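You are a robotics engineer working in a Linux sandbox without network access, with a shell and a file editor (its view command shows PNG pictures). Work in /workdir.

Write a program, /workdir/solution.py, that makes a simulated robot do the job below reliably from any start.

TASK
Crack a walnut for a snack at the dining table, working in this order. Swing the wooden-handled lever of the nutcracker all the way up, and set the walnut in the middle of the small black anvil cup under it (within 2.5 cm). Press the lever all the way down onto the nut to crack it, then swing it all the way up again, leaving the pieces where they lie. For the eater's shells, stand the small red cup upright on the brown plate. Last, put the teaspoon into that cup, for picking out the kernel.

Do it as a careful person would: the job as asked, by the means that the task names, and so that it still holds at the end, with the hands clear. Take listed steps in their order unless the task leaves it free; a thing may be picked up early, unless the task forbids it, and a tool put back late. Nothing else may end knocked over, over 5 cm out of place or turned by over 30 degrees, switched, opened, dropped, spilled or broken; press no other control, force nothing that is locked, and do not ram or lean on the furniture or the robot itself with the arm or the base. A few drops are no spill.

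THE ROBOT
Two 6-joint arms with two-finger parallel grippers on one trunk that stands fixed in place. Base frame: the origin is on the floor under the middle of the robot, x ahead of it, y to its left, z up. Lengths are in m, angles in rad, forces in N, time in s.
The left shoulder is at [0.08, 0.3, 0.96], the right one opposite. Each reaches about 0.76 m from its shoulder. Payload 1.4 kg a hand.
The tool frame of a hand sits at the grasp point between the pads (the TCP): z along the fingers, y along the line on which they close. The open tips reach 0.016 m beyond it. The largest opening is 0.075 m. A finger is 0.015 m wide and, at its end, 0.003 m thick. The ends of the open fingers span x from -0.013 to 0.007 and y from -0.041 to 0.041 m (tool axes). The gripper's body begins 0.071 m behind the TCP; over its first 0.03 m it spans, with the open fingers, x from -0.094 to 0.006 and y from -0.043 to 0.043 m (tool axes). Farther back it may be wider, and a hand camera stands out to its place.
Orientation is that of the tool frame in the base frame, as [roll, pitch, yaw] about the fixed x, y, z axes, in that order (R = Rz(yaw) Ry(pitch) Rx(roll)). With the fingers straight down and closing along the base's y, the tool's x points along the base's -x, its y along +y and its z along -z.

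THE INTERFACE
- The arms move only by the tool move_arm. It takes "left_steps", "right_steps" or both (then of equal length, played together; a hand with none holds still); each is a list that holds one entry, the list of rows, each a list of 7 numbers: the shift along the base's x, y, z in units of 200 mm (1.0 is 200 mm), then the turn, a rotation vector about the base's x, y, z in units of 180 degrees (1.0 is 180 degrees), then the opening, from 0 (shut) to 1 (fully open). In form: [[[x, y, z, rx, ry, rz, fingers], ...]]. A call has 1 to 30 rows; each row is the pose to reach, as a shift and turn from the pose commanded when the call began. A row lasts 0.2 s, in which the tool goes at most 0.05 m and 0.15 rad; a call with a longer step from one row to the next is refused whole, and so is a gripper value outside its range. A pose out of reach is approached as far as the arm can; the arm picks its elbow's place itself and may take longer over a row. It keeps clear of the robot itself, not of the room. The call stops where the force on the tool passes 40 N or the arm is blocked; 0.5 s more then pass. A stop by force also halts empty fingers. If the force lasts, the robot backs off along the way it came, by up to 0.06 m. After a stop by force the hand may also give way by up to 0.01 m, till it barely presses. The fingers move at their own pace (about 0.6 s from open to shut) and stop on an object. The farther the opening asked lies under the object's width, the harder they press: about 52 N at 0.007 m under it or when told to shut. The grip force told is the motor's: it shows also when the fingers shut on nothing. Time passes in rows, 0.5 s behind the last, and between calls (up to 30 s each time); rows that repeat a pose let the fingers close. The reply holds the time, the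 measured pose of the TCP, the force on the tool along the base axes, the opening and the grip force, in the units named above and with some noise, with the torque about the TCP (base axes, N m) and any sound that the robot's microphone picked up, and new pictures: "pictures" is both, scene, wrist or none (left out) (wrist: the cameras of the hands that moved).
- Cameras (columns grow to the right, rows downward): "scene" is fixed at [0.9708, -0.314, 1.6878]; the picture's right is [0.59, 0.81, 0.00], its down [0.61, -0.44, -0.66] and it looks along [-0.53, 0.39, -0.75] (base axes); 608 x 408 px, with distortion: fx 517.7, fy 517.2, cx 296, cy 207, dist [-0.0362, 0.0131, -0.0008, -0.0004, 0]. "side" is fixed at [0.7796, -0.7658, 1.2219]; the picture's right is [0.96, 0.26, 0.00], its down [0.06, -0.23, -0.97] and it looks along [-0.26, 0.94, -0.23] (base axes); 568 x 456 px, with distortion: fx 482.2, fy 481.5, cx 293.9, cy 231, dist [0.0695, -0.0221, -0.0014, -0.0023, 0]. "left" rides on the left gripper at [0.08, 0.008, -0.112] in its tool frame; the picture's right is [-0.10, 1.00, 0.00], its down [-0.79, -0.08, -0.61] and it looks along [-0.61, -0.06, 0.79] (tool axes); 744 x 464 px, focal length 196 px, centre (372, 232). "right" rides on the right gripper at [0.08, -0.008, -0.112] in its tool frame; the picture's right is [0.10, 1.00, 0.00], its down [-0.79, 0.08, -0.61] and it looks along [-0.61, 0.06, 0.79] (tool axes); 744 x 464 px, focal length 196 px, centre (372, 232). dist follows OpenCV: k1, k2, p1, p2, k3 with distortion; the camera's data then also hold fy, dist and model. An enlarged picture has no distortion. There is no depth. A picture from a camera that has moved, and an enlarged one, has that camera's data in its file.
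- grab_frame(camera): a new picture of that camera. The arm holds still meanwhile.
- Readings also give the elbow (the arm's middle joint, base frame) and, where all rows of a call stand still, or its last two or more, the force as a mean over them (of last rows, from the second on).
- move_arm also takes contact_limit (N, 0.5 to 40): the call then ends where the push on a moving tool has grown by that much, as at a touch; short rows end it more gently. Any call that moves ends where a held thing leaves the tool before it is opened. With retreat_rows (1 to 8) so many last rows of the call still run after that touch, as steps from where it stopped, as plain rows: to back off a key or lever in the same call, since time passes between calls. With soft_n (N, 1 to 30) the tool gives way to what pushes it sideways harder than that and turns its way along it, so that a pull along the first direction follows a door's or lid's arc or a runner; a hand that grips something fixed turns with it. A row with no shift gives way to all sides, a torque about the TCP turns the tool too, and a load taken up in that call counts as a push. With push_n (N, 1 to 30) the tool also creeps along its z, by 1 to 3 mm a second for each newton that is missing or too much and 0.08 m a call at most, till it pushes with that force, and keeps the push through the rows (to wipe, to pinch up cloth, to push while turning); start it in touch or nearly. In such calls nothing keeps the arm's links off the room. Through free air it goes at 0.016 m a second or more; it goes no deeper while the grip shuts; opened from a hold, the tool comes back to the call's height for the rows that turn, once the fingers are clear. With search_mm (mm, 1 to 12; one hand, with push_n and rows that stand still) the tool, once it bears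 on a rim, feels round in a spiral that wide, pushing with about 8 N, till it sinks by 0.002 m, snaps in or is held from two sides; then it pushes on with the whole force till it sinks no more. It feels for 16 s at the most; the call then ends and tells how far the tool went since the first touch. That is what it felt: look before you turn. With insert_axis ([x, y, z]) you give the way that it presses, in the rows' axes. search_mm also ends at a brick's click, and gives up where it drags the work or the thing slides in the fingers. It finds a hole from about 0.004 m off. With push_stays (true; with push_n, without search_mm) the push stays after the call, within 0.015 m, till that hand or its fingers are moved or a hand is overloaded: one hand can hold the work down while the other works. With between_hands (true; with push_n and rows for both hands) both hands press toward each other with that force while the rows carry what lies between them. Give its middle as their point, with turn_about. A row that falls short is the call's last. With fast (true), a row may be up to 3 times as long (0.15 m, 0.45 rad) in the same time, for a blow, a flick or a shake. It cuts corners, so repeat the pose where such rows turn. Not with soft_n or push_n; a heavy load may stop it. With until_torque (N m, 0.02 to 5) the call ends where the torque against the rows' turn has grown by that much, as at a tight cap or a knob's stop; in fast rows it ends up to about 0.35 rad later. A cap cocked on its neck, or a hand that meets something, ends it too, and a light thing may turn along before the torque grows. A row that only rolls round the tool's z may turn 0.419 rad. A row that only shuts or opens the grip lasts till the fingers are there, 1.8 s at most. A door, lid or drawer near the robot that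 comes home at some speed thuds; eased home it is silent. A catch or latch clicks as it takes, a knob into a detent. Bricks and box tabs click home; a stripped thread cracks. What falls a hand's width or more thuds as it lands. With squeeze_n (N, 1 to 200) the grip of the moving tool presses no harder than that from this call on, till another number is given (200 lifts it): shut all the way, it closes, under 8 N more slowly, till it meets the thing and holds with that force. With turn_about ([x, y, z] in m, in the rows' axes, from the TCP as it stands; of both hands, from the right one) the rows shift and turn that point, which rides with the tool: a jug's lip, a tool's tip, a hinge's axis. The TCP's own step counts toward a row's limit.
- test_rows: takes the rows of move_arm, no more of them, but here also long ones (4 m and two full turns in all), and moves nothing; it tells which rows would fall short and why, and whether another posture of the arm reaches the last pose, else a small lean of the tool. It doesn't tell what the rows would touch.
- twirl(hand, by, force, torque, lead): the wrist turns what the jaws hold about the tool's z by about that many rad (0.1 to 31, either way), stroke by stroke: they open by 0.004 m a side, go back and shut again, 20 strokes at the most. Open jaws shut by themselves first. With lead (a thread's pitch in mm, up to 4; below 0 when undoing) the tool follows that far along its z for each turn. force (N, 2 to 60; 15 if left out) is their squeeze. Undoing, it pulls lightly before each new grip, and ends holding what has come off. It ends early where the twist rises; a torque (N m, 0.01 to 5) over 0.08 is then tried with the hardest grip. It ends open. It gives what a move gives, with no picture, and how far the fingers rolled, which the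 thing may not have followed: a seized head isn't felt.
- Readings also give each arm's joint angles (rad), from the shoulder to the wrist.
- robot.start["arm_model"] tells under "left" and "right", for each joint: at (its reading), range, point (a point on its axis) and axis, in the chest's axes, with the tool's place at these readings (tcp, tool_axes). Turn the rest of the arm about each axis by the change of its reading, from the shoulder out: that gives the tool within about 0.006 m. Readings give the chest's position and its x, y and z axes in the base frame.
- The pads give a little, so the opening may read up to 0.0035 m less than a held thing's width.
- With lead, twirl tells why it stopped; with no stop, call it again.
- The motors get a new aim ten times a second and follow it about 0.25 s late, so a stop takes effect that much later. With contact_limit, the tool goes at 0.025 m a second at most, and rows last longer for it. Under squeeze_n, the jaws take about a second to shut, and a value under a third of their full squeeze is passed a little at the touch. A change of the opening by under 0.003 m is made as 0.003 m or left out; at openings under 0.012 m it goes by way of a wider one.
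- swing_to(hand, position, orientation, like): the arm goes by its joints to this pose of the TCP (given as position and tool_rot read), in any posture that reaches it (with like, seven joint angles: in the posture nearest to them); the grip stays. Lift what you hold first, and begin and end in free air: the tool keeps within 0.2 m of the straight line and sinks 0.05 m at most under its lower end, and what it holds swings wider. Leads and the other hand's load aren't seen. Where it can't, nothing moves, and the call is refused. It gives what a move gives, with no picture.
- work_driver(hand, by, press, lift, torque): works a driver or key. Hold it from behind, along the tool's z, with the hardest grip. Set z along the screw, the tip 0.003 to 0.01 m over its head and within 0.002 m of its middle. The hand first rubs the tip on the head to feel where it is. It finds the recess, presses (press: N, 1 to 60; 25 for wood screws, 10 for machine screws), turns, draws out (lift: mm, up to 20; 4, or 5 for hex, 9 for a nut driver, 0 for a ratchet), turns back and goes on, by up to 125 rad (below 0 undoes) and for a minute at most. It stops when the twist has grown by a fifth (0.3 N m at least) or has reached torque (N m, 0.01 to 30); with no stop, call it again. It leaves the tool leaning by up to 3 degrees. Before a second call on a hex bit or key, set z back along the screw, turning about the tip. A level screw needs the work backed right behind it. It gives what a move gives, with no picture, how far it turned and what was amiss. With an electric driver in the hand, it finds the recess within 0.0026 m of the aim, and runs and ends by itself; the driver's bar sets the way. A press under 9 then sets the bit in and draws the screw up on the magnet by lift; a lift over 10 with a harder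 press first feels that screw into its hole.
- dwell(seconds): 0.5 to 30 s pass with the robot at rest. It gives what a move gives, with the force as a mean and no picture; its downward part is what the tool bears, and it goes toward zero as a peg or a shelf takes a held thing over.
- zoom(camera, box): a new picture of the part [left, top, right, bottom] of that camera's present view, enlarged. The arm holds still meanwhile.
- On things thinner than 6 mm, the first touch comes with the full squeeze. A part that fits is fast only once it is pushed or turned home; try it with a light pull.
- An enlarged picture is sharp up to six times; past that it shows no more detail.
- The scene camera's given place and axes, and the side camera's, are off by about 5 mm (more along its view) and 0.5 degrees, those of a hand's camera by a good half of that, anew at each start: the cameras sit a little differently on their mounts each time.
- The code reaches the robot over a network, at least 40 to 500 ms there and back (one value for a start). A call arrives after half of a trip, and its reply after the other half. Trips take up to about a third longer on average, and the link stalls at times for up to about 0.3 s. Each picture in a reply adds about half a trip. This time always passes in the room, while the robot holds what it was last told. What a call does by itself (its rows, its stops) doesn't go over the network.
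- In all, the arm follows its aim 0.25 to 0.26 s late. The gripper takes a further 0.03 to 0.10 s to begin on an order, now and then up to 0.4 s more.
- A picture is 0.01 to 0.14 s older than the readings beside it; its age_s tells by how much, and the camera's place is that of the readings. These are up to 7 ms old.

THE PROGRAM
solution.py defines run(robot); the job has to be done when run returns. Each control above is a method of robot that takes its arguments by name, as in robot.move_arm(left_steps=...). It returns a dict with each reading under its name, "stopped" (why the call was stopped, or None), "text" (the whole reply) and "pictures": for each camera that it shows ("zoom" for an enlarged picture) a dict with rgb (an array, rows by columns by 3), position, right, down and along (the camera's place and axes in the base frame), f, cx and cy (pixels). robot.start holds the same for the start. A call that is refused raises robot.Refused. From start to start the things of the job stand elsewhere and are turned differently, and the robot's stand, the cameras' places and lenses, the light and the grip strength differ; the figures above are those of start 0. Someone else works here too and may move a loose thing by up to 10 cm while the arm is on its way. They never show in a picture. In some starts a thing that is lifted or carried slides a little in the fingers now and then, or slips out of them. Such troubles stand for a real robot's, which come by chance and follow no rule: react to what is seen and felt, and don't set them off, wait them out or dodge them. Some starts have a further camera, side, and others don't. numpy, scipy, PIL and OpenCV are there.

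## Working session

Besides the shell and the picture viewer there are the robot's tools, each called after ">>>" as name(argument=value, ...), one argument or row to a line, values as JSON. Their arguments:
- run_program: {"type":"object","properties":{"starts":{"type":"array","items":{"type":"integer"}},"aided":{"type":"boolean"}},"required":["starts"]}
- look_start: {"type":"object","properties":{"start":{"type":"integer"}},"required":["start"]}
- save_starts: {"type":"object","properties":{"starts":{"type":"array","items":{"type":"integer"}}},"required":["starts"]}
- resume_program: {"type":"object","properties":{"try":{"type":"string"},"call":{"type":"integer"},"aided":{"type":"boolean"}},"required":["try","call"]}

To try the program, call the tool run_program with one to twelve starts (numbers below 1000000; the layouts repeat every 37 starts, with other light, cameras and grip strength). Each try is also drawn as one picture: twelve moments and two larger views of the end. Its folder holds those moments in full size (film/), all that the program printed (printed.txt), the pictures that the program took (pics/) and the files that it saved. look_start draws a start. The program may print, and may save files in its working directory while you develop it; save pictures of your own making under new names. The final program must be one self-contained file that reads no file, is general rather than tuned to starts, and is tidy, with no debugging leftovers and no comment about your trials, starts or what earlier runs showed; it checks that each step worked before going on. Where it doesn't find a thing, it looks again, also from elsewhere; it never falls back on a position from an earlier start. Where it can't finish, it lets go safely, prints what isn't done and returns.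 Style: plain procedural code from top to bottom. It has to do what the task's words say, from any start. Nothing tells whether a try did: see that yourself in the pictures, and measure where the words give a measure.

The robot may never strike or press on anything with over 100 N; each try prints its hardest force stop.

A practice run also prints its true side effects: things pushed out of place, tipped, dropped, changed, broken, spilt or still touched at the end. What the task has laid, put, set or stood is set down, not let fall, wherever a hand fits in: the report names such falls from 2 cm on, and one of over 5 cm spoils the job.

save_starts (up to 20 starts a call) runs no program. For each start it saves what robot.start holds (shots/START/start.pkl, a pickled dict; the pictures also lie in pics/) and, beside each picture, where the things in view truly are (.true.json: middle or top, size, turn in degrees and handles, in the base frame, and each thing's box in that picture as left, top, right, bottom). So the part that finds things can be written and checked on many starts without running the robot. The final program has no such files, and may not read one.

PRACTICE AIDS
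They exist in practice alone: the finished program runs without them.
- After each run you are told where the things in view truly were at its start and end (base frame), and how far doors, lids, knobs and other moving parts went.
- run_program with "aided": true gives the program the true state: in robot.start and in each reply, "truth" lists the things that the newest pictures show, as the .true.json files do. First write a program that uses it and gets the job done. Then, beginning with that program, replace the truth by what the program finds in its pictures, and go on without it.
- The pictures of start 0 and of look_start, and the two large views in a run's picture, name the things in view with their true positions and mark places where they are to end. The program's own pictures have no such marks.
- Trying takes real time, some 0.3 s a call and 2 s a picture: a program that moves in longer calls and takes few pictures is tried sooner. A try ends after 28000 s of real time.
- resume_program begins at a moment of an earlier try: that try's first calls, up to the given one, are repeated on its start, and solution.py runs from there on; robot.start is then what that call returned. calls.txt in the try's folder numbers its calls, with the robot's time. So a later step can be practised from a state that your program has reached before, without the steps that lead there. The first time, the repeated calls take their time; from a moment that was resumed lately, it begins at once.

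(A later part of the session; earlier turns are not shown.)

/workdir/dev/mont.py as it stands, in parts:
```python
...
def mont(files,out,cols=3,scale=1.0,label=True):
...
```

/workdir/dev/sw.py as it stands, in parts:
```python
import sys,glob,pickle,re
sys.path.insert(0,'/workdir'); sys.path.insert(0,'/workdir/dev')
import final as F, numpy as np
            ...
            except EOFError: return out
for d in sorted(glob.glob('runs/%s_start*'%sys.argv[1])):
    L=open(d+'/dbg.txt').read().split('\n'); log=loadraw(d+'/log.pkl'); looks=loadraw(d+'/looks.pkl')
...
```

>>> run_program(
  starts=[180,181,182,183,184,185,186,187,188,189,190,191],
)

```text
start 180: the program ran to its end; ended at 418 s after 208 calls; force stops 1, the hardest at 40 N; side effects: none; picture: runs/039_start180/film.png
truly, at the start (base frame, m): nutcracker lever middle [0.6, -0.14, 0.803], turned to 10.0 degrees (shut -75.0, open 10.0); walnut middle [0.502, 0.026, 0.775], turned -68.0 degrees; nutcracker anvil top [0.6, -0.018, 0.79], turned 90.0 degrees; custard cup middle [0.474, 0.257, 0.783], turned 40.0 degrees; nut dish middle [0.693, 0.196, 0.772], turned 171.0 degrees; teaspoon middle [0.423, 0.055, 0.762], turned -80.0 degrees; beeswax candle middle [0.7, 0.37, 0.797], turned 90.0 degrees; lever nutcracker middle [0.6, -0.065, 0.799], turned 0.0 degrees; beeswax candle middle [0.77, 0.43, 0.797], turned 90.0 degrees
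truly, at the end (base frame, m): nutcracker lever middle [0.604, -0.017, 1.001], turned to -75.0 degrees (shut -75.0, open 10.0); walnut middle [-20.251, 42.145, -99.985], turned -78.0 degrees; nutcracker anvil top [0.604, -0.02, 0.79], turned 93.0 degrees; custard cup middle [0.673, 0.19, 0.788], turned 27.0 degrees; nut dish middle [0.693, 0.196, 0.772], turned 171.0 degrees; teaspoon middle [0.658, 0.166, 0.804], turned 47.0 degrees
truly, parts that move: nutcracker lever turns from -75 (shut) to 10 (open) degrees: 10 at the start, -75 to 10 on the way, -75 at the end
The job is done.

start 181: the program ran to its end; ended at 419 s after 236 calls; force stops 1, the hardest at 42 N; side effects: none; picture: runs/039_start181/film.png
truly, at the start (base frame, m): nutcracker lever middle [0.6, -0.14, 0.803], turned to 10.0 degrees (shut -75.0, open 10.0); walnut middle [0.509, -0.094, 0.775], turned -176.0 degrees; nutcracker anvil top [0.6, -0.018, 0.79], turned 90.0 degrees; custard cup middle [0.455, 0.331, 0.783], turned 114.0 degrees; nut dish middle [0.712, 0.195, 0.772], turned -89.0 degrees; teaspoon middle [0.442, 0.043, 0.762], turned -128.0 degrees; beeswax candle middle [0.7, 0.37, 0.797], turned 90.0 degrees; lever nutcracker middle [0.6, -0.065, 0.799], turned 0.0 degrees; beeswax candle middle [0.77, 0.43, 0.797], turned 90.0 degrees
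truly, at the end (base frame, m): nutcracker lever middle [0.607, -0.018, 1.001], turned to -75.0 degrees (shut -75.0, open 10.0); walnut middle [-20.254, 42.147, -99.985], turned -117.0 degrees; nutcracker anvil top [0.607, -0.021, 0.79], turned 95.0 degrees; custard cup middle [0.696, 0.197, 0.788], turned 61.0 degrees; nut dish middle [0.712, 0.195, 0.772], turned -89.0 degrees; teaspoon middle [0.722, 0.189, 0.805], turned 170.0 degrees; wooden spoon middle [-0.135, 0.7, 0.918], turned 90.0 degrees
truly, parts that move: nutcracker lever turns from -75 (shut) to 10 (open) degrees: 10 at the start, -75 to 10 on the way, -75 at the end
The job is done.

start 182: the program ran to its end; ended at 455 s after 242 calls; force stops 1, the hardest at 41 N; side effects: none; picture: runs/039_start182/film.png
truly, at the start (base frame, m): nutcracker lever middle [0.6, -0.14, 0.803], turned to 10.0 degrees (shut -75.0, open 10.0); walnut middle [0.457, -0.165, 0.775], turned -51.0 degrees; nutcracker anvil top [0.6, -0.018, 0.79], turned 90.0 degrees; custard cup middle [0.464, 0.232, 0.783], turned -148.0 degrees; nut dish middle [0.646, 0.23, 0.772], turned -2.0 degrees; teaspoon middle [0.453, 0.015, 0.762], turned 17.0 degrees; beeswax candle middle [0.7, 0.37, 0.797], turned 90.0 degrees; lever nutcracker middle [0.6, -0.065, 0.799], turned 0.0 degrees; beeswax candle middle [0.77, 0.43, 0.797], turned 90.0 degrees
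truly, at the end (base frame, m): nutcracker lever middle [0.602, -0.016, 1.001], turned to -75.0 degrees (shut -75.0, open 10.0); walnut middle [-20.251, 42.146, -99.985], turned 55.0 degrees; nutcracker anvil top [0.602, -0.019, 0.79], turned 92.0 degrees; custard cup middle [0.643, 0.235, 0.788], turned -126.0 degrees; nut dish middle [0.646, 0.23, 0.772], turned -2.0 degrees; teaspoon middle [0.64, 0.267, 0.805], turned -77.0 degrees
truly, parts that move: nutcracker lever turns from -75 (shut) to 10 (open) degrees: 10 at the start, -75 to 10 on the way, -75 at the end
Setback: the spoon slipped out
The job is done.

start 183: the program ran to its end; ended at 438 s after 220 calls; force stops 1, the hardest at 42 N; side effects: none; picture: runs/039_start183/film.png
truly, at the start (base frame, m): nutcracker lever middle [0.6, -0.09, 0.803], turned to 10.0 degrees (shut -75.0, open 10.0); walnut middle [0.457, -0.064, 0.775], turned -10.0 degrees; nutcracker anvil top [0.6, 0.032, 0.79], turned 90.0 degrees; custard cup middle [0.49, 0.254, 0.783], turned 129.0 degrees; nut dish middle [0.704, 0.256, 0.772], turned -6.0 degrees; teaspoon middle [0.446, 0.054, 0.762], turned 96.0 degrees; beeswax candle middle [0.7, 0.42, 0.797], turned 90.0 degrees; lever nutcracker middle [0.6, -0.015, 0.799], turned 0.0 degrees; beeswax candle middle [0.77, 0.48, 0.797], turned 90.0 degrees
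truly, at the end (base frame, m): nutcracker lever middle [0.609, 0.03, 1.001], turned to -75.0 degrees (shut -75.0, open 10.0); walnut middle [-20.251, 42.196, -99.985], turned 55.0 degrees; nutcracker anvil top [0.61, 0.028, 0.79], turned 97.0 degrees; custard cup middle [0.693, 0.256, 0.788], turned 142.0 degrees; nut dish middle [0.704, 0.256, 0.772], turned -5.0 degrees; teaspoon middle [0.721, 0.258, 0.803], turned -176.0 degrees
truly, parts that move: nutcracker lever turns from -75 (shut) to 10 (open) degrees: 10 at the start, -75 to 10 on the way, -75 at the end
The job is done.

start 184: the program ran to its end; ended at 369 s after 211 calls; force stops 1, the hardest at 43 N; side effects: none; picture: runs/039_start184/film.png
truly, at the start (base frame, m): nutcracker lever middle [0.6, -0.14, 0.803], turned to 10.0 degrees (shut -75.0, open 10.0); walnut middle [0.486, -0.091, 0.775], turned 115.0 degrees; nutcracker anvil top [0.6, -0.018, 0.79], turned 90.0 degrees; custard cup middle [0.458, 0.261, 0.783], turned -85.0 degrees; nut dish middle [0.683, 0.195, 0.772], turned 13.0 degrees; teaspoon middle [0.462, 0.138, 0.762], turned -177.0 degrees; beeswax candle middle [0.7, 0.37, 0.797], turned 90.0 degrees; lever nutcracker middle [0.6, -0.065, 0.799], turned 0.0 degrees; beeswax candle middle [0.77, 0.43, 0.797], turned 90.0 degrees
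truly, at the end (base frame, m): nutcracker lever middle [0.601, -0.015, 1.001], turned to -75.0 degrees (shut -75.0, open 10.0); walnut middle [-20.249, 42.146, -99.985], turned 80.0 degrees; nutcracker anvil top [0.601, -0.018, 0.79], turned 90.0 degrees; custard cup middle [0.685, 0.195, 0.788], turned -81.0 degrees; nut dish middle [0.683, 0.195, 0.772], turned 13.0 degrees; teaspoon middle [0.712, 0.191, 0.804], turned 164.0 degrees
truly, parts that move: nutcracker lever turns from -75 (shut) to 10 (open) degrees: 10 at the start, -75 to 10 on the way, -75 at the end
The job is done.

start 185: the program ran to its end; ended at 383 s after 209 calls; force stops 1, the hardest at 42 N; side effects: none; picture: runs/039_start185/film.png
truly, at the start (base frame, m): nutcracker lever middle [0.6, -0.09, 0.803], turned to 10.0 degrees (shut -75.0, open 10.0); walnut middle [0.464, -0.155, 0.775], turned 51.0 degrees; nutcracker anvil top [0.6, 0.032, 0.79], turned 90.0 degrees; custard cup middle [0.47, 0.329, 0.783], turned 138.0 degrees; nut dish middle [0.686, 0.263, 0.772], turned -2.0 degrees; teaspoon middle [0.486, 0.122, 0.762], turned -100.0 degrees; beeswax candle middle [0.7, 0.42, 0.797], turned 90.0 degrees; lever nutcracker middle [0.6, -0.015, 0.799], turned 0.0 degrees; beeswax candle middle [0.77, 0.48, 0.797], turned 90.0 degrees
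truly, at the end (base frame, m): nutcracker lever middle [0.607, 0.032, 1.001], turned to -75.0 degrees (shut -75.0, open 10.0); walnut middle [-20.249, 42.196, -99.985], turned 69.0 degrees; nutcracker anvil top [0.607, 0.029, 0.79], turned 95.0 degrees; custard cup middle [0.688, 0.262, 0.788], turned 119.0 degrees; nut dish middle [0.686, 0.263, 0.772], turned -2.0 degrees; teaspoon middle [0.715, 0.258, 0.803], turned 174.0 degrees
truly, parts that move: nutcracker lever turns from -75 (shut) to 10 (open) degrees: 10 at the start, -75 to 10 on the way, -75 at the end
The job is done.

start 186: the program ran to its end; ended at 434 s after 219 calls; force stops 1, the hardest at 42 N; side effects: none; picture: runs/039_start186/film.png
truly, at the start (base frame, m): nutcracker lever middle [0.6, -0.14, 0.803], turned to 10.0 degrees (shut -75.0, open 10.0); walnut middle [0.504, -0.076, 0.775], turned 144.0 degrees; nutcracker anvil top [0.6, -0.018, 0.79], turned 90.0 degrees; custard cup middle [0.496, 0.214, 0.783], turned 119.0 degrees; nut dish middle [0.707, 0.219, 0.772], turned -83.0 degrees; teaspoon middle [0.454, 0.028, 0.762], turned -127.0 degrees; beeswax candle middle [0.7, 0.37, 0.797], turned 90.0 degrees; lever nutcracker middle [0.6, -0.065, 0.799], turned 0.0 degrees; beeswax candle middle [0.77, 0.43, 0.797], turned 90.0 degrees
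truly, at the end (base frame, m): nutcracker lever middle [0.61, -0.02, 1.001], turned to -75.0 degrees (shut -75.0, open 10.0); walnut middle [-20.254, 42.149, -99.985], turned -127.0 degrees; nutcracker anvil top [0.611, -0.023, 0.79], turned 98.0 degrees; custard cup middle [0.691, 0.219, 0.788], turned 109.0 degrees; nut dish middle [0.707, 0.219, 0.772], turned -83.0 degrees; teaspoon middle [0.719, 0.222, 0.805], turned 179.0 degrees; wooden spoon middle [-0.135, 0.7, 0.918], turned 90.0 degrees
truly, parts that move: nutcracker lever turns from -75 (shut) to 10 (open) degrees: 10 at the start, -75 to 10 on the way, -75 at the end
The job is done.

start 187: the program ran to its end; ended at 427 s after 205 calls; force stops 1, the hardest at 44 N; side effects: none; picture: runs/039_start187/film.png
truly, at the start (base frame, m): nutcracker lever middle [0.6, -0.14, 0.803], turned to 10.0 degrees (shut -75.0, open 10.0); walnut middle [0.485, -0.032, 0.775], turned -14.0 degrees; nutcracker anvil top [0.6, -0.018, 0.79], turned 90.0 degrees; custard cup middle [0.475, 0.304, 0.783], turned -123.0 degrees; nut dish middle [0.65, 0.19, 0.772], turned 90.0 degrees; teaspoon middle [0.455, 0.111, 0.762], turned 149.0 degrees; beeswax candle middle [0.7, 0.37, 0.797], turned 90.0 degrees; lever nutcracker middle [0.6, -0.065, 0.799], turned 0.0 degrees; beeswax candle middle [0.77, 0.43, 0.797], turned 90.0 degrees
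truly, at the end (base frame, m): nutcracker lever middle [0.602, -0.016, 1.001], turned to -75.0 degrees (shut -75.0, open 10.0); walnut middle [-20.25, 42.146, -99.985], turned 56.0 degrees; nutcracker anvil top [0.603, -0.019, 0.79], turned 92.0 degrees; custard cup middle [0.639, 0.19, 0.788], turned -135.0 degrees; nut dish middle [0.65, 0.19, 0.772], turned 90.0 degrees; teaspoon middle [0.667, 0.185, 0.804], turned 170.0 degrees; wooden spoon middle [-0.135, 0.7, 0.918], turned 90.0 degrees
truly, parts that move: nutcracker lever turns from -75 (shut) to 10 (open) degrees: 10 at the start, -75 to 10 on the way, -75 at the end
The job is done.

start 188: the program ran to its end; ended at 391 s after 218 calls; force stops 1, the hardest at 42 N; side effects: none; picture: runs/039_start188/film.png
truly, at the start (base frame, m): nutcracker lever middle [0.6, -0.14, 0.803], turned to 10.0 degrees (shut -75.0, open 10.0); walnut middle [0.455, -0.188, 0.775], turned 13.0 degrees; nutcracker anvil top [0.6, -0.018, 0.79], turned 90.0 degrees; custard cup middle [0.455, 0.244, 0.783], turned 128.0 degrees; nut dish middle [0.654, 0.224, 0.772], turned 3.0 degrees; teaspoon middle [0.461, 0.017, 0.762], turned -127.0 degrees; beeswax candle middle [0.7, 0.37, 0.797], turned 90.0 degrees; lever nutcracker middle [0.6, -0.065, 0.799], turned 0.0 degrees; beeswax candle middle [0.77, 0.43, 0.797], turned 90.0 degrees
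truly, at the end (base frame, m): nutcracker lever middle [0.606, -0.018, 1.001], turned to -75.0 degrees (shut -75.0, open 10.0); walnut middle [-20.248, 42.146, -99.985], turned 84.0 degrees; nutcracker anvil top [0.606, -0.021, 0.79], turned 94.0 degrees; custard cup middle [0.646, 0.226, 0.788], turned 110.0 degrees; nut dish middle [0.654, 0.224, 0.772], turned 3.0 degrees; teaspoon middle [0.672, 0.218, 0.803], turned 162.0 degrees
truly, parts that move: nutcracker lever turns from -75 (shut) to 10 (open) degrees: 10 at the start, -75 to 10 on the way, -75 at the end
The job is done.

start 189: the program ran to its end; ended at 492 s after 224 calls; force stops 1, the hardest at 43 N; side effects: none; picture: runs/039_start189/film.png
truly, at the start (base frame, m): nutcracker lever middle [0.55, -0.14, 0.803], turned to 10.0 degrees (shut -75.0, open 10.0); walnut middle [0.392, -0.154, 0.775], turned -85.0 degrees; nutcracker anvil top [0.55, -0.018, 0.79], turned 90.0 degrees; custard cup middle [0.42, 0.24, 0.783], turned -108.0 degrees; nut dish middle [0.638, 0.186, 0.772], turned -91.0 degrees; teaspoon middle [0.398, 0.033, 0.762], turned -51.0 degrees; beeswax candle middle [0.65, 0.37, 0.797], turned 90.0 degrees; lever nutcracker middle [0.55, -0.065, 0.799], turned 0.0 degrees; beeswax candle middle [0.72, 0.43, 0.797], turned 90.0 degrees
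truly, at the end (base frame, m): nutcracker lever middle [0.559, -0.021, 1.0], turned to -74.8 degrees (shut -75.0, open 10.0); walnut middle [-20.303, 42.149, -99.985], turned -75.0 degrees; nutcracker anvil top [0.559, -0.023, 0.79], turned 96.0 degrees; custard cup middle [0.635, 0.185, 0.788], turned -112.0 degrees; nut dish middle [0.638, 0.186, 0.772], turned -91.0 degrees; teaspoon middle [0.626, 0.155, 0.805], turned 60.0 degrees
truly, parts that move: nutcracker lever turns from -75 (shut) to 10 (open) degrees: 10 at the start, -74.9 to 10 on the way, -74.8 at the end
Setback: stopped in row 13 (right hand): the held thing left the tool; the commanded pose is now the measured one
The job is done.

start 190: the program ran to its end; ended at 518 s after 280 calls; force stops 1, the hardest at 42 N; side effects: none; picture: runs/039_start190/film.png
truly, at the start (base frame, m): nutcracker lever middle [0.6, -0.14, 0.803], turned to 10.0 degrees (shut -75.0, open 10.0); walnut middle [0.454, -0.019, 0.775], turned -105.0 degrees; nutcracker anvil top [0.6, -0.018, 0.79], turned 90.0 degrees; custard cup middle [0.46, 0.334, 0.783], turned 131.0 degrees; nut dish middle [0.676, 0.211, 0.772], turned -105.0 degrees; teaspoon middle [0.509, -0.041, 0.762], turned 91.0 degrees; beeswax candle middle [0.7, 0.37, 0.797], turned 90.0 degrees; lever nutcracker middle [0.6, -0.065, 0.799], turned 0.0 degrees; beeswax candle middle [0.77, 0.43, 0.797], turned 90.0 degrees
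truly, at the end (base frame, m): nutcracker lever middle [0.603, -0.016, 1.001], turned to -75.0 degrees (shut -75.0, open 10.0); walnut middle [-20.254, 42.148, -99.985], turned -133.0 degrees; nutcracker anvil top [0.603, -0.019, 0.79], turned 92.0 degrees; custard cup middle [0.679, 0.212, 0.788], turned 149.0 degrees; nut dish middle [0.676, 0.211, 0.772], turned -105.0 degrees; teaspoon middle [0.706, 0.217, 0.808], turned -178.0 degrees
truly, parts that move: nutcracker lever turns from -75 (shut) to 10 (open) degrees: 10 at the start, -75 to 10 on the way, -75 at the end
Setback: the cup is not where it was seen before
Setback: the spoon cannot be brought to its place in this grip
Setback: the spoon slipped out
The job is done.

start 191: the program ran to its end; ended at 391 s after 202 calls; force stops 1, the hardest at 40 N; side effects: none; picture: runs/039_start191/film.png
truly, at the start (base frame, m): nutcracker lever middle [0.55, 0.01, 0.803], turned to 10.0 degrees (shut -75.0, open 10.0); walnut middle [0.367, 0.212, 0.775], turned -93.0 degrees; nutcracker anvil top [0.55, 0.132, 0.79], turned 90.0 degrees; custard cup middle [0.414, 0.38, 0.783], turned 156.0 degrees; nut dish middle [0.6, 0.34, 0.772], turned 90.0 degrees; teaspoon middle [0.448, 0.212, 0.762], turned -89.0 degrees; lever nutcracker middle [0.55, 0.085, 0.799], turned 0.0 degrees; beeswax candle middle [0.65, 0.52, 0.797], turned 90.0 degrees; beeswax candle middle [0.72, 0.58, 0.797], turned 90.0 degrees
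truly, at the end (base frame, m): nutcracker lever middle [0.55, 0.132, 1.0], turned to -74.0 degrees (shut -75.0, open 10.0); walnut middle [-20.304, 42.298, -99.985], turned -132.0 degrees; nutcracker anvil top [0.55, 0.132, 0.79], turned 90.0 degrees; custard cup middle [0.601, 0.341, 0.788], turned 144.0 degrees; nut dish middle [0.6, 0.34, 0.772], turned 90.0 degrees; teaspoon middle [0.632, 0.342, 0.805], turned -177.0 degrees
truly, parts that move: nutcracker lever turns from -75 (shut) to 10 (open) degrees: 10 at the start, -74.7 to 10 on the way, -74 at the end
The job is done.
```

View /workdir/runs/039_start190/film.png

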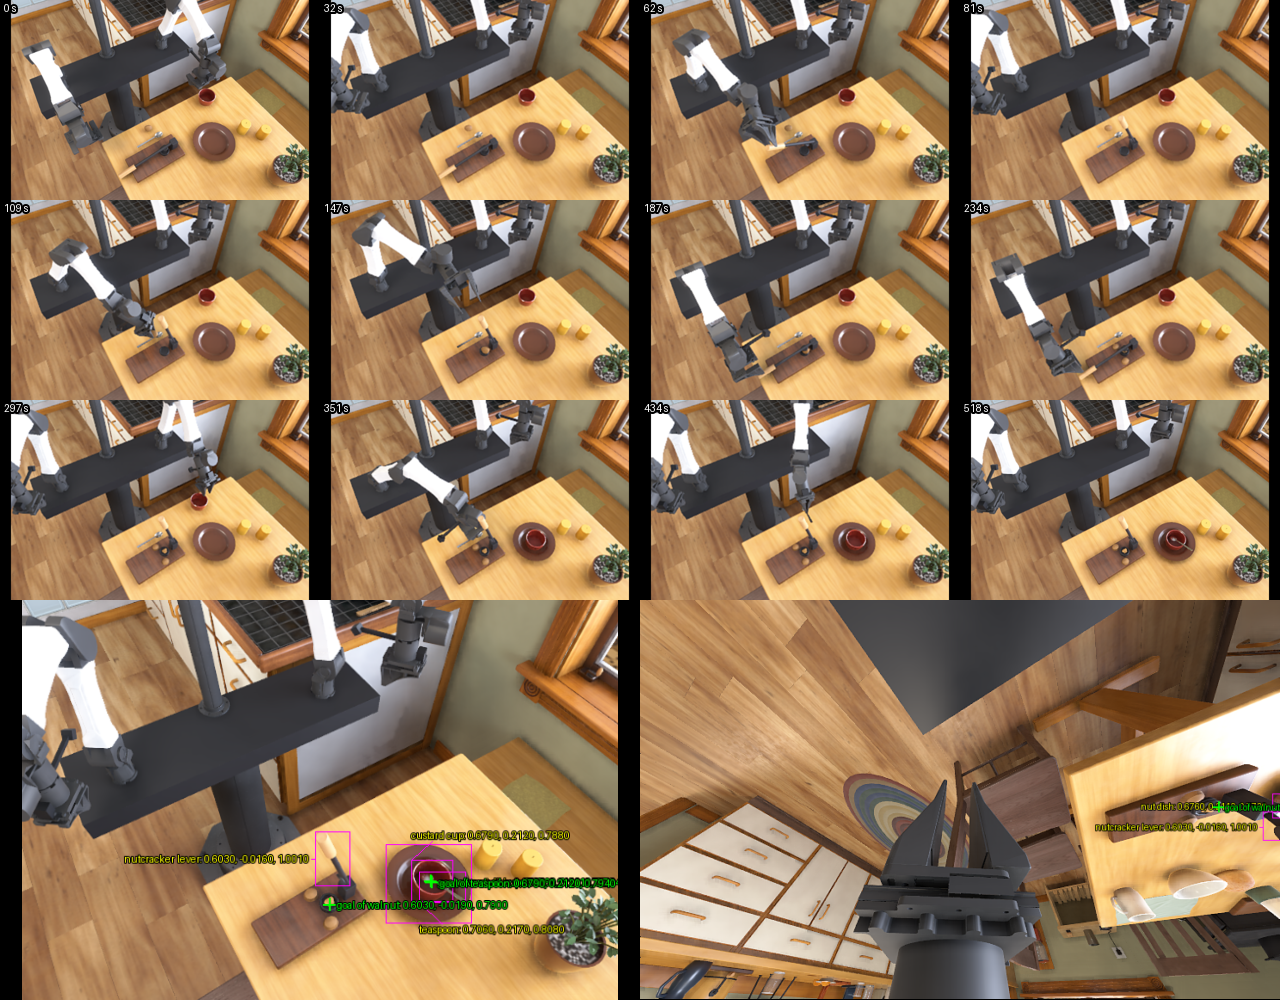

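View /workdir/runs/039_start191/film.png

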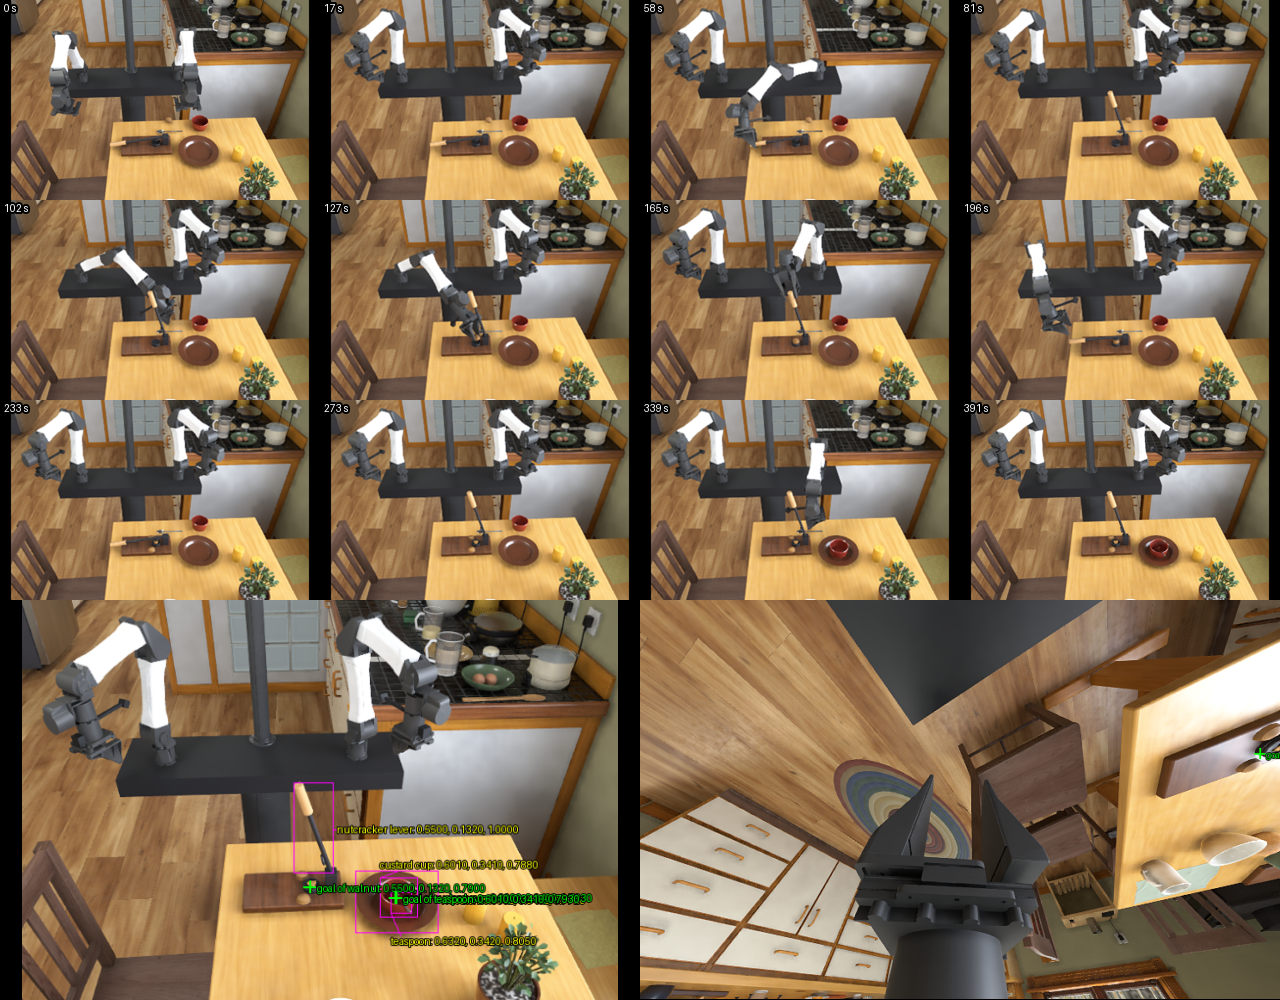

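```bash
cd /workdir && ls runs/039_start180/film; ls runs/039_start180/pics | tail -8; cat dev/mont.py
```

```text
00_0s.png
01_17s.png
02_59s.png
03_79s.png
04_98s.png
05_136s.png
06_169s.png
07_211s.png
08_248s.png
09_292s.png
10_364s.png
11_418s.png
241_zoom.json
241_zoom.png
242_zoom.json
242_zoom.png
243_zoom.json
243_zoom.png
244_zoom.json
244_zoom.png
import sys,cv2,numpy as np
def mont(files,out,cols=3,scale=1.0,label=True):
    ims=[]
    for f in files:
        im=cv2.imread(f) if isinstance(f,str) else f.copy()
        if im is None: continue
        if scale!=1: im=cv2.resize(im,None,fx=scale,fy=scale,interpolation=cv2.INTER_AREA if scale<1 else cv2.INTER_CUBIC)
        if label and isinstance(f,str): cv2.putText(im,f[-40:],(3,14),0,0.45,(0,255,255),1)
        ims.append(im)
    h=max(i.shape[0] for i in ims);w=max(i.shape[1] for i in ims)
    rows=(len(ims)+cols-1)//cols
    M=np.zeros((rows*h,cols*w,3),np.uint8)
    for k,i in enumerate(ims):
        M[k//cols*h:k//cols*h+i.shape[0],k%cols*w:k%cols*w+i.shape[1]]=i
    cv2.imwrite(out,M)
if __name__=='__main__':
    mont(sys.argv[4:],sys.argv[1],int(sys.argv[2]),float(sys.argv[3]))
```

```bash
cd /workdir && cat > dev/ends.py <<'E'
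import sys,glob,json,cv2,numpy as np
sys.path.insert(0,'/workdir/dev')
from mont import mont
ims=[]
for d in sorted(glob.glob('runs/%s_start*'%sys.argv[1])):
    im=cv2.imread(sorted(glob.glob(d+'/film/*.png'))[-1]); 
    b,g,r=[im[...,i].astype(float) for i in range(3)]
    m=((r>2.3*g)&(r>2.3*b)&(r>60)&(abs(g-b)<14)).astype(np.float32)
    m=cv2.GaussianBlur(m,(0,0),8); y,x=np.unravel_index(m.argmax(),m.shape)
    P=cv2.copyMakeBorder(im,300,300,300,300,cv2.BORDER_CONSTANT)
    c=cv2.resize(P[y+300-115:y+300+85,x+300-190:x+300+90],None,fx=1.6,fy=1.6,interpolation=cv2.INTER_CUBIC)
    cv2.putText(c,d[-3:],(3,16),0,0.6,(0,255,255),2); ims.append(c)
mont(ims,'/tmp/ends_%s.png'%sys.argv[1],4)
E
python dev/ends.py 039
```

```text
(no output)
```

View /tmp/ends_039.png

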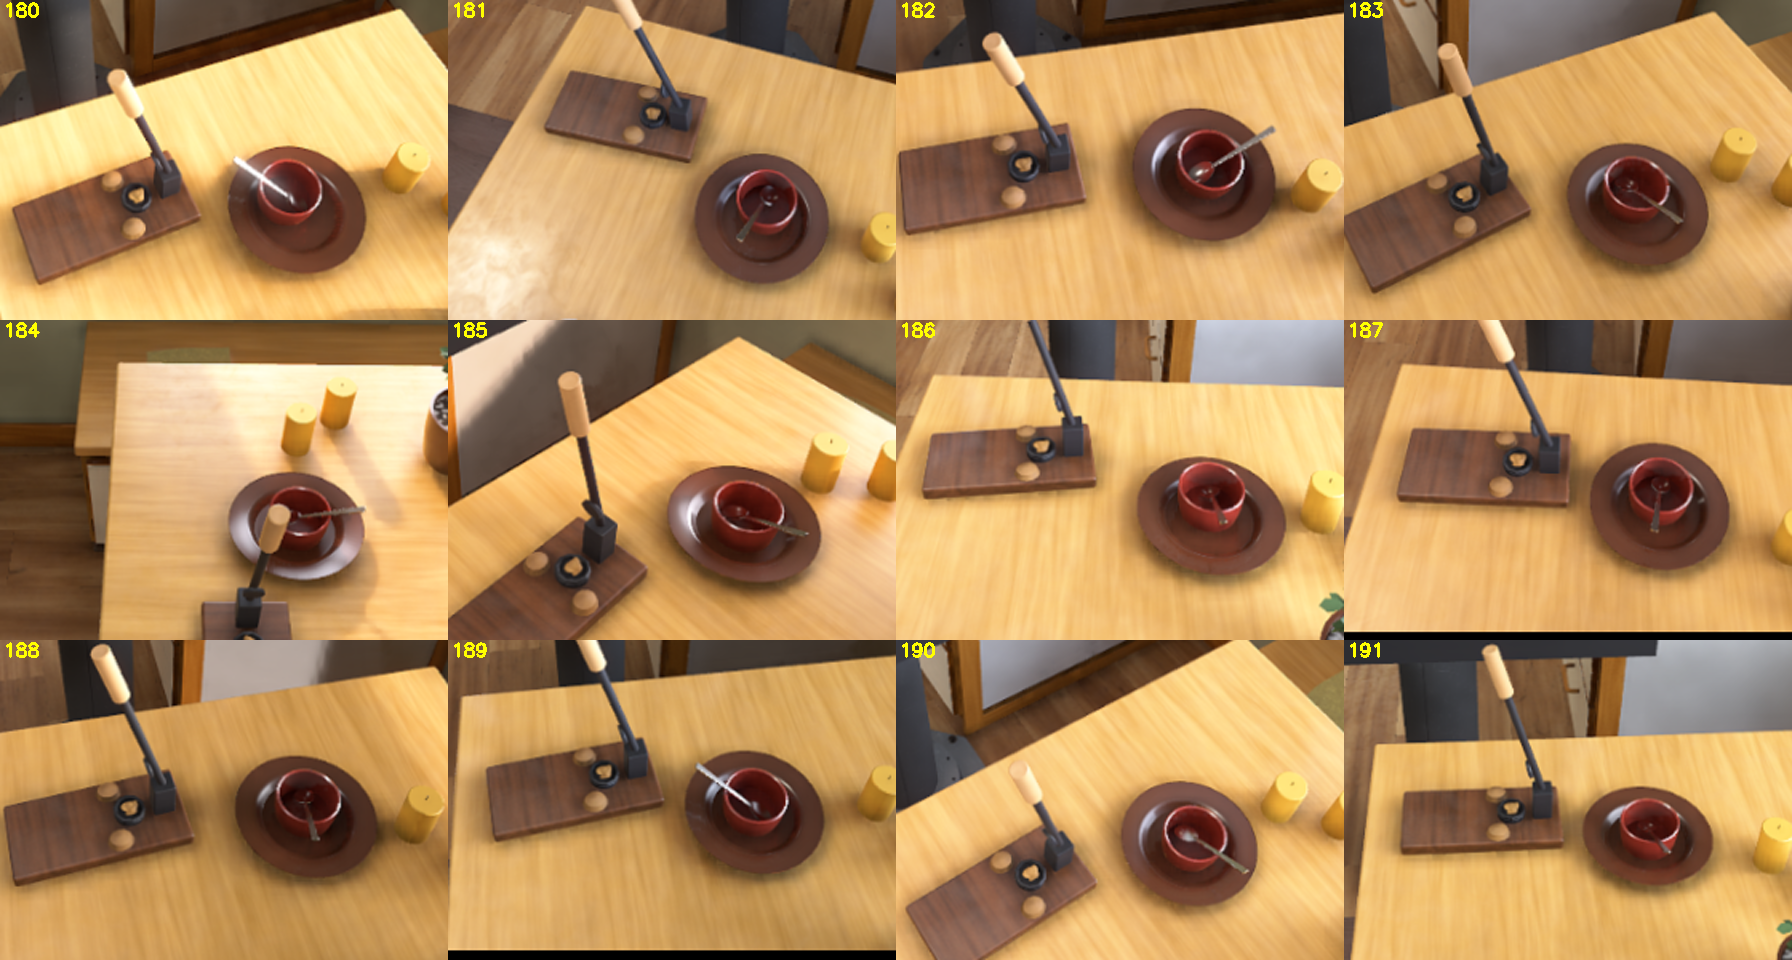

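>>> run_program(
  starts=[192,193,194,195,196,197,198,199,200,201,202,203],
)

```text
start 192: the program ran to its end; ended at 422 s after 213 calls; force stops 1, the hardest at 45 N; side effects: none; picture: runs/040_start192/film.png
truly, at the start (base frame, m): nutcracker lever middle [0.5, 0.16, 0.803], turned to 10.0 degrees (shut -75.0, open 10.0); walnut middle [0.322, 0.191, 0.775], turned -19.0 degrees; nutcracker anvil top [0.5, 0.282, 0.79], turned 90.0 degrees; custard cup middle [0.369, 0.49, 0.783], turned 139.0 degrees; nut dish middle [0.604, 0.507, 0.772], turned -93.0 degrees; teaspoon middle [0.358, 0.344, 0.762], turned 52.0 degrees; lever nutcracker middle [0.5, 0.235, 0.799], turned 0.0 degrees; beeswax candle middle [0.6, 0.67, 0.797], turned 90.0 degrees
truly, at the end (base frame, m): nutcracker lever middle [0.501, 0.285, 1.001], turned to -75.0 degrees (shut -75.0, open 10.0); walnut middle [-20.348, 42.446, -99.985], turned 85.0 degrees; nutcracker anvil top [0.501, 0.282, 0.79], turned 90.0 degrees; custard cup middle [0.598, 0.507, 0.788], turned 155.0 degrees; nut dish middle [0.604, 0.507, 0.772], turned -93.0 degrees; teaspoon middle [0.578, 0.526, 0.804], turned -45.0 degrees; lever nutcracker middle [0.501, 0.235, 0.799], turned 0.0 degrees
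truly, parts that move: nutcracker lever turns from -75 (shut) to 10 (open) degrees: 10 at the start, -75 to 10 on the way, -75 at the end
Setback: the cup is not where it was seen before
The job is done.

start 193: the program ran to its end; ended at 378 s after 207 calls; force stops 1, the hardest at 45 N; side effects: none; picture: runs/040_start193/film.png
truly, at the start (base frame, m): nutcracker lever middle [0.6, -0.09, 0.803], turned to 10.0 degrees (shut -75.0, open 10.0); walnut middle [0.497, -0.076, 0.775], turned 169.0 degrees; nutcracker anvil top [0.6, 0.032, 0.79], turned 90.0 degrees; custard cup middle [0.486, 0.221, 0.783], turned -7.0 degrees; nut dish middle [0.664, 0.256, 0.772], turned 4.0 degrees; teaspoon middle [0.49, 0.057, 0.762], turned 81.0 degrees; beeswax candle middle [0.7, 0.42, 0.797], turned 90.0 degrees; lever nutcracker middle [0.6, -0.015, 0.799], turned 0.0 degrees; beeswax candle middle [0.77, 0.48, 0.797], turned 90.0 degrees
truly, at the end (base frame, m): nutcracker lever middle [0.604, 0.033, 1.001], turned to -75.0 degrees (shut -75.0, open 10.0); walnut middle [-20.254, 42.198, -99.985], turned -130.0 degrees; nutcracker anvil top [0.604, 0.03, 0.79], turned 93.0 degrees; custard cup middle [0.666, 0.259, 0.788], turned -16.0 degrees; nut dish middle [0.664, 0.256, 0.772], turned 4.0 degrees; teaspoon middle [0.696, 0.262, 0.805], turned 180.0 degrees
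truly, parts that move: nutcracker lever turns from -75 (shut) to 10 (open) degrees: 10 at the start, -75 to 10 on the way, -75 at the end
The job is done.

start 194: the program ran to its end; ended at 412 s after 222 calls; force stops 1, the hardest at 49 N; side effects: none; picture: runs/040_start194/film.png
truly, at the start (base frame, m): nutcracker lever middle [0.6, -0.14, 0.803], turned to 10.0 degrees (shut -75.0, open 10.0); walnut middle [0.46, -0.167, 0.775], turned 113.0 degrees; nutcracker anvil top [0.6, -0.018, 0.79], turned 90.0 degrees; custard cup middle [0.446, 0.327, 0.783], turned -134.0 degrees; nut dish middle [0.641, 0.226, 0.772], turned -177.0 degrees; teaspoon middle [0.441, 0.038, 0.762], turned 77.0 degrees; beeswax candle middle [0.7, 0.37, 0.797], turned 90.0 degrees; lever nutcracker middle [0.6, -0.065, 0.799], turned 0.0 degrees; beeswax candle middle [0.77, 0.43, 0.797], turned 90.0 degrees
truly, at the end (base frame, m): nutcracker lever middle [0.61, -0.019, 1.001], turned to -75.0 degrees (shut -75.0, open 10.0); walnut middle [-20.254, 42.149, -99.985], turned -144.0 degrees; nutcracker anvil top [0.61, -0.022, 0.79], turned 97.0 degrees; custard cup middle [0.636, 0.224, 0.788], turned -130.0 degrees; nut dish middle [0.641, 0.226, 0.772], turned -177.0 degrees; teaspoon middle [0.668, 0.218, 0.806], turned 166.0 degrees
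truly, parts that move: nutcracker lever turns from -75 (shut) to 10 (open) degrees: 10 at the start, -75 to 10 on the way, -75 at the end
The job is done.

start 195: the program ran to its end; ended at 405 s after 228 calls; force stops 1, the hardest at 42 N; side effects: none; picture: runs/040_start195/film.png
truly, at the start (base frame, m): nutcracker lever middle [0.6, -0.14, 0.803], turned to 10.0 degrees (shut -75.0, open 10.0); walnut middle [0.467, -0.126, 0.775], turned -44.0 degrees; nutcracker anvil top [0.6, -0.018, 0.79], turned 90.0 degrees; custard cup middle [0.446, 0.26, 0.783], turned 96.0 degrees; nut dish middle [0.632, 0.214, 0.772], turned -78.0 degrees; teaspoon middle [0.435, 0.12, 0.762], turned 110.0 degrees; beeswax candle middle [0.7, 0.37, 0.797], turned 90.0 degrees; lever nutcracker middle [0.6, -0.065, 0.799], turned 0.0 degrees; beeswax candle middle [0.77, 0.43, 0.797], turned 90.0 degrees
truly, at the end (base frame, m): nutcracker lever middle [0.602, -0.016, 1.001], turned to -75.0 degrees (shut -75.0, open 10.0); walnut middle [-20.249, 42.146, -99.985], turned 50.0 degrees; nutcracker anvil top [0.602, -0.019, 0.79], turned 91.0 degrees; custard cup middle [0.633, 0.214, 0.788], turned 108.0 degrees; nut dish middle [0.632, 0.214, 0.772], turned -78.0 degrees; teaspoon middle [0.663, 0.217, 0.805], turned -174.0 degrees
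truly, parts that move: nutcracker lever turns from -75 (shut) to 10 (open) degrees: 10 at the start, -75 to 10 on the way, -75 at the end
Setback: the spoon is not where it was seen before
The job is done.

start 196: the program ran to its end; ended at 396 s after 212 calls; force stops 1, the hardest at 45 N; side effects: none; picture: runs/040_start196/film.png
truly, at the start (base frame, m): nutcracker lever middle [0.6, -0.14, 0.803], turned to 10.0 degrees (shut -75.0, open 10.0); walnut middle [0.461, -0.028, 0.775], turned 8.0 degrees; nutcracker anvil top [0.6, -0.018, 0.79], turned 90.0 degrees; custard cup middle [0.462, 0.303, 0.783], turned -149.0 degrees; nut dish middle [0.659, 0.222, 0.772], turned -89.0 degrees; teaspoon middle [0.463, 0.162, 0.762], turned -54.0 degrees; beeswax candle middle [0.7, 0.37, 0.797], turned 90.0 degrees; lever nutcracker middle [0.6, -0.065, 0.799], turned 0.0 degrees; beeswax candle middle [0.77, 0.43, 0.797], turned 90.0 degrees
truly, at the end (base frame, m): nutcracker lever middle [0.602, -0.016, 1.001], turned to -75.0 degrees (shut -75.0, open 10.0); walnut middle [-20.25, 42.146, -99.985], turned 43.0 degrees; nutcracker anvil top [0.602, -0.019, 0.79], turned 92.0 degrees; custard cup middle [0.658, 0.219, 0.788], turned -158.0 degrees; nut dish middle [0.659, 0.222, 0.772], turned -89.0 degrees; teaspoon middle [0.659, 0.187, 0.806], turned 76.0 degrees
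truly, parts that move: nutcracker lever turns from -75 (shut) to 10 (open) degrees: 10 at the start, -75 to 10 on the way, -75 at the end
The job is done.

start 197: the program ran to its end; ended at 426 s after 228 calls; force stops 1, the hardest at 42 N; side effects: none; picture: runs/040_start197/film.png
truly, at the start (base frame, m): nutcracker lever middle [0.6, -0.14, 0.803], turned to 10.0 degrees (shut -75.0, open 10.0); walnut middle [0.488, -0.112, 0.775], turned 39.0 degrees; nutcracker anvil top [0.6, -0.018, 0.79], turned 90.0 degrees; custard cup middle [0.473, 0.238, 0.783], turned -167.0 degrees; nut dish middle [0.681, 0.202, 0.772], turned 13.0 degrees; teaspoon middle [0.466, 0.052, 0.762], turned 136.0 degrees; beeswax candle middle [0.7, 0.37, 0.797], turned 90.0 degrees; lever nutcracker middle [0.6, -0.065, 0.799], turned 0.0 degrees; beeswax candle middle [0.77, 0.43, 0.797], turned 90.0 degrees
truly, at the end (base frame, m): nutcracker lever middle [0.609, -0.019, 1.001], turned to -75.0 degrees (shut -75.0, open 10.0); walnut middle [-20.248, 42.147, -99.985], turned 67.0 degrees; nutcracker anvil top [0.609, -0.022, 0.79], turned 97.0 degrees; custard cup middle [0.684, 0.2, 0.788], turned -157.0 degrees; nut dish middle [0.681, 0.202, 0.772], turned 13.0 degrees; teaspoon middle [0.713, 0.201, 0.805], turned 179.0 degrees
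truly, parts that move: nutcracker lever turns from -75 (shut) to 10 (open) degrees: 10 at the start, -75 to 10 on the way, -75 at the end
Setback: stopped in row 11 (right hand): the held thing left the tool; the commanded pose is now the measured one
Setback: the spoon is not where it was seen before
The job is done.

start 198: the program ran to its end; ended at 411 s after 219 calls; force stops 1, the hardest at 42 N; side effects: none; picture: runs/040_start198/film.png
truly, at the start (base frame, m): nutcracker lever middle [0.55, -0.14, 0.803], turned to 10.0 degrees (shut -75.0, open 10.0); walnut middle [0.441, -0.097, 0.775], turned -90.0 degrees; nutcracker anvil top [0.55, -0.018, 0.79], turned 90.0 degrees; custard cup middle [0.412, 0.327, 0.783], turned 103.0 degrees; nut dish middle [0.653, 0.192, 0.772], turned -80.0 degrees; teaspoon middle [0.419, 0.106, 0.762], turned 68.0 degrees; beeswax candle middle [0.65, 0.37, 0.797], turned 90.0 degrees; lever nutcracker middle [0.55, -0.065, 0.799], turned 0.0 degrees; beeswax candle middle [0.72, 0.43, 0.797], turned 90.0 degrees
truly, at the end (base frame, m): nutcracker lever middle [0.556, -0.018, 1.001], turned to -75.0 degrees (shut -75.0, open 10.0); walnut middle [-20.304, 42.15, -99.985], turned -60.0 degrees; nutcracker anvil top [0.556, -0.021, 0.79], turned 94.0 degrees; custard cup middle [0.647, 0.192, 0.788], turned 69.0 degrees; nut dish middle [0.653, 0.192, 0.772], turned -80.0 degrees; teaspoon middle [0.677, 0.185, 0.804], turned 163.0 degrees; beeswax candle middle [0.65, 0.37, 0.797], turned 90.0 degrees
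truly, parts that move: nutcracker lever turns from -75 (shut) to 10 (open) degrees: 10 at the start, -75 to 10 on the way, -75 at the end
Setback: the cup is not where it was seen before
The job is done.

start 199: the program ran to its end; ended at 378 s after 210 calls; force stops 1, the hardest at 44 N; side effects: none; picture: runs/040_start199/film.png
truly, at the start (base frame, m): nutcracker lever middle [0.55, -0.09, 0.803], turned to 10.0 degrees (shut -75.0, open 10.0); walnut middle [0.391, -0.131, 0.775], turned 85.0 degrees; nutcracker anvil top [0.55, 0.032, 0.79], turned 90.0 degrees; custard cup middle [0.402, 0.237, 0.783], turned -170.0 degrees; nut dish middle [0.649, 0.276, 0.772], turned -91.0 degrees; teaspoon middle [0.406, 0.038, 0.762], turned 82.0 degrees; beeswax candle middle [0.65, 0.42, 0.797], turned 90.0 degrees; lever nutcracker middle [0.55, -0.015, 0.799], turned 0.0 degrees; beeswax candle middle [0.72, 0.48, 0.797], turned 90.0 degrees
truly, at the end (base frame, m): nutcracker lever middle [0.555, 0.033, 1.001], turned to -75.0 degrees (shut -75.0, open 10.0); walnut middle [-20.298, 42.196, -99.985], turned 84.0 degrees; nutcracker anvil top [0.555, 0.03, 0.79], turned 94.0 degrees; custard cup middle [0.651, 0.276, 0.788], turned 170.0 degrees; nut dish middle [0.649, 0.276, 0.772], turned -91.0 degrees; teaspoon middle [0.683, 0.275, 0.805], turned 179.0 degrees
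truly, parts that move: nutcracker lever turns from -75 (shut) to 10 (open) degrees: 10 at the start, -75 to 10 on the way, -75 at the end
The job is done.

start 200: the program ran to its end; ended at 483 s after 219 calls; force stops 1, the hardest at 42 N; side effects: none; picture: runs/040_start200/film.png
truly, at the start (base frame, m): nutcracker lever middle [0.6, -0.14, 0.803], turned to 10.0 degrees (shut -75.0, open 10.0); walnut middle [0.491, -0.025, 0.775], turned -159.0 degrees; nutcracker anvil top [0.6, -0.018, 0.79], turned 90.0 degrees; custard cup middle [0.474, 0.223, 0.783], turned -18.0 degrees; nut dish middle [0.694, 0.21, 0.772], turned 177.0 degrees; teaspoon middle [0.45, 0.124, 0.762], turned 9.0 degrees; beeswax candle middle [0.7, 0.37, 0.797], turned 90.0 degrees; lever nutcracker middle [0.6, -0.065, 0.799], turned 0.0 degrees; beeswax candle middle [0.77, 0.43, 0.797], turned 90.0 degrees
truly, at the end (base frame, m): nutcracker lever middle [0.602, -0.016, 1.001], turned to -75.0 degrees (shut -75.0, open 10.0); walnut middle [-20.254, 42.148, -99.985], turned -138.0 degrees; nutcracker anvil top [0.602, -0.019, 0.79], turned 91.0 degrees; custard cup middle [0.69, 0.212, 0.788], turned -16.0 degrees; nut dish middle [0.694, 0.21, 0.772], turned 177.0 degrees; teaspoon middle [0.687, 0.24, 0.804], turned -78.0 degrees
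truly, parts that move: nutcracker lever turns from -75 (shut) to 10 (open) degrees: 10 at the start, -75 to 10 on the way, -75 at the end
The job is done.

start 201: the program ran to its end; ended at 448 s after 261 calls; force stops 1, the hardest at 41 N; side effects: none; picture: runs/040_start201/film.png
truly, at the start (base frame, m): nutcracker lever middle [0.6, -0.14, 0.803], turned to 10.0 degrees (shut -75.0, open 10.0); walnut middle [0.446, -0.093, 0.775], turned -92.0 degrees; nutcracker anvil top [0.6, -0.018, 0.79], turned 90.0 degrees; custard cup middle [0.478, 0.297, 0.783], turned -178.0 degrees; nut dish middle [0.679, 0.208, 0.772], turned -102.0 degrees; teaspoon middle [0.443, 0.029, 0.762], turned 57.0 degrees; beeswax candle middle [0.7, 0.37, 0.797], turned 90.0 degrees; lever nutcracker middle [0.6, -0.065, 0.799], turned 0.0 degrees; beeswax candle middle [0.77, 0.43, 0.797], turned 90.0 degrees
truly, at the end (base frame, m): nutcracker lever middle [0.607, -0.018, 1.001], turned to -75.0 degrees (shut -75.0, open 10.0); walnut middle [-20.252, 42.145, -99.985], turned -87.0 degrees; nutcracker anvil top [0.607, -0.02, 0.79], turned 95.0 degrees; custard cup middle [0.673, 0.209, 0.788], turned -160.0 degrees; nut dish middle [0.679, 0.208, 0.772], turned -102.0 degrees; teaspoon middle [0.702, 0.212, 0.804], turned -179.0 degrees
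truly, parts that move: nutcracker lever turns from -75 (shut) to 10 (open) degrees: 10 at the start, -75 to 10 on the way, -75 at the end
Setback: the cup slid in the fingers
The job is done.

start 202: the program ran to its end; ended at 423 s after 232 calls; force stops 1, the hardest at 42 N; side effects: none; picture: runs/040_start202/film.png
truly, at the start (base frame, m): nutcracker lever middle [0.6, -0.14, 0.803], turned to 10.0 degrees (shut -75.0, open 10.0); walnut middle [0.498, -0.127, 0.775], turned 46.0 degrees; nutcracker anvil top [0.6, -0.018, 0.79], turned 90.0 degrees; custard cup middle [0.468, 0.29, 0.783], turned -18.0 degrees; nut dish middle [0.7, 0.186, 0.772], turned -98.0 degrees; teaspoon middle [0.461, 0.035, 0.762], turned 66.0 degrees; beeswax candle middle [0.7, 0.37, 0.797], turned 90.0 degrees; lever nutcracker middle [0.6, -0.065, 0.799], turned 0.0 degrees; beeswax candle middle [0.77, 0.43, 0.797], turned 90.0 degrees
truly, at the end (base frame, m): nutcracker lever middle [0.608, -0.018, 1.001], turned to -75.0 degrees (shut -75.0, open 10.0); walnut middle [-20.25, 42.146, -99.985], turned 62.0 degrees; nutcracker anvil top [0.608, -0.021, 0.79], turned 96.0 degrees; custard cup middle [0.688, 0.185, 0.788], turned -53.0 degrees; nut dish middle [0.7, 0.186, 0.772], turned -98.0 degrees; teaspoon middle [0.718, 0.178, 0.804], turned 165.0 degrees
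truly, parts that move: nutcracker lever turns from -75 (shut) to 10 (open) degrees: 10 at the start, -75 to 10 on the way, -75 at the end
Setback: the spoon slipped out
The job is done.

start 203: the program ran to its end; ended at 520 s after 226 calls; force stops 1, the hardest at 42 N; side effects: none; picture: runs/040_start203/film.png
truly, at the start (base frame, m): nutcracker lever middle [0.6, -0.04, 0.803], turned to 10.0 degrees (shut -75.0, open 10.0); walnut middle [0.496, 0.046, 0.775], turned -179.0 degrees; nutcracker anvil top [0.6, 0.082, 0.79], turned 90.0 degrees; custard cup middle [0.473, 0.296, 0.783], turned -174.0 degrees; nut dish middle [0.673, 0.32, 0.772], turned 2.0 degrees; teaspoon middle [0.431, 0.091, 0.762], turned 89.0 degrees; lever nutcracker middle [0.6, 0.035, 0.799], turned 0.0 degrees; beeswax candle middle [0.7, 0.47, 0.797], turned 90.0 degrees; beeswax candle middle [0.77, 0.53, 0.797], turned 90.0 degrees
truly, at the end (base frame, m): nutcracker lever middle [0.6, 0.085, 1.001], turned to -75.0 degrees (shut -75.0, open 10.0); walnut middle [-20.254, 42.249, -99.985], turned -141.0 degrees; nutcracker anvil top [0.6, 0.082, 0.79], turned 90.0 degrees; custard cup middle [0.671, 0.318, 0.788], turned 153.0 degrees; nut dish middle [0.673, 0.32, 0.772], turned 2.0 degrees; teaspoon middle [0.699, 0.321, 0.804], turned -179.0 degrees
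truly, parts that move: nutcracker lever turns from -75 (shut) to 10 (open) degrees: 10 at the start, -75 to 10 on the way, -75 at the end
Setback: the cup is not where it was seen before
The job is done.
```

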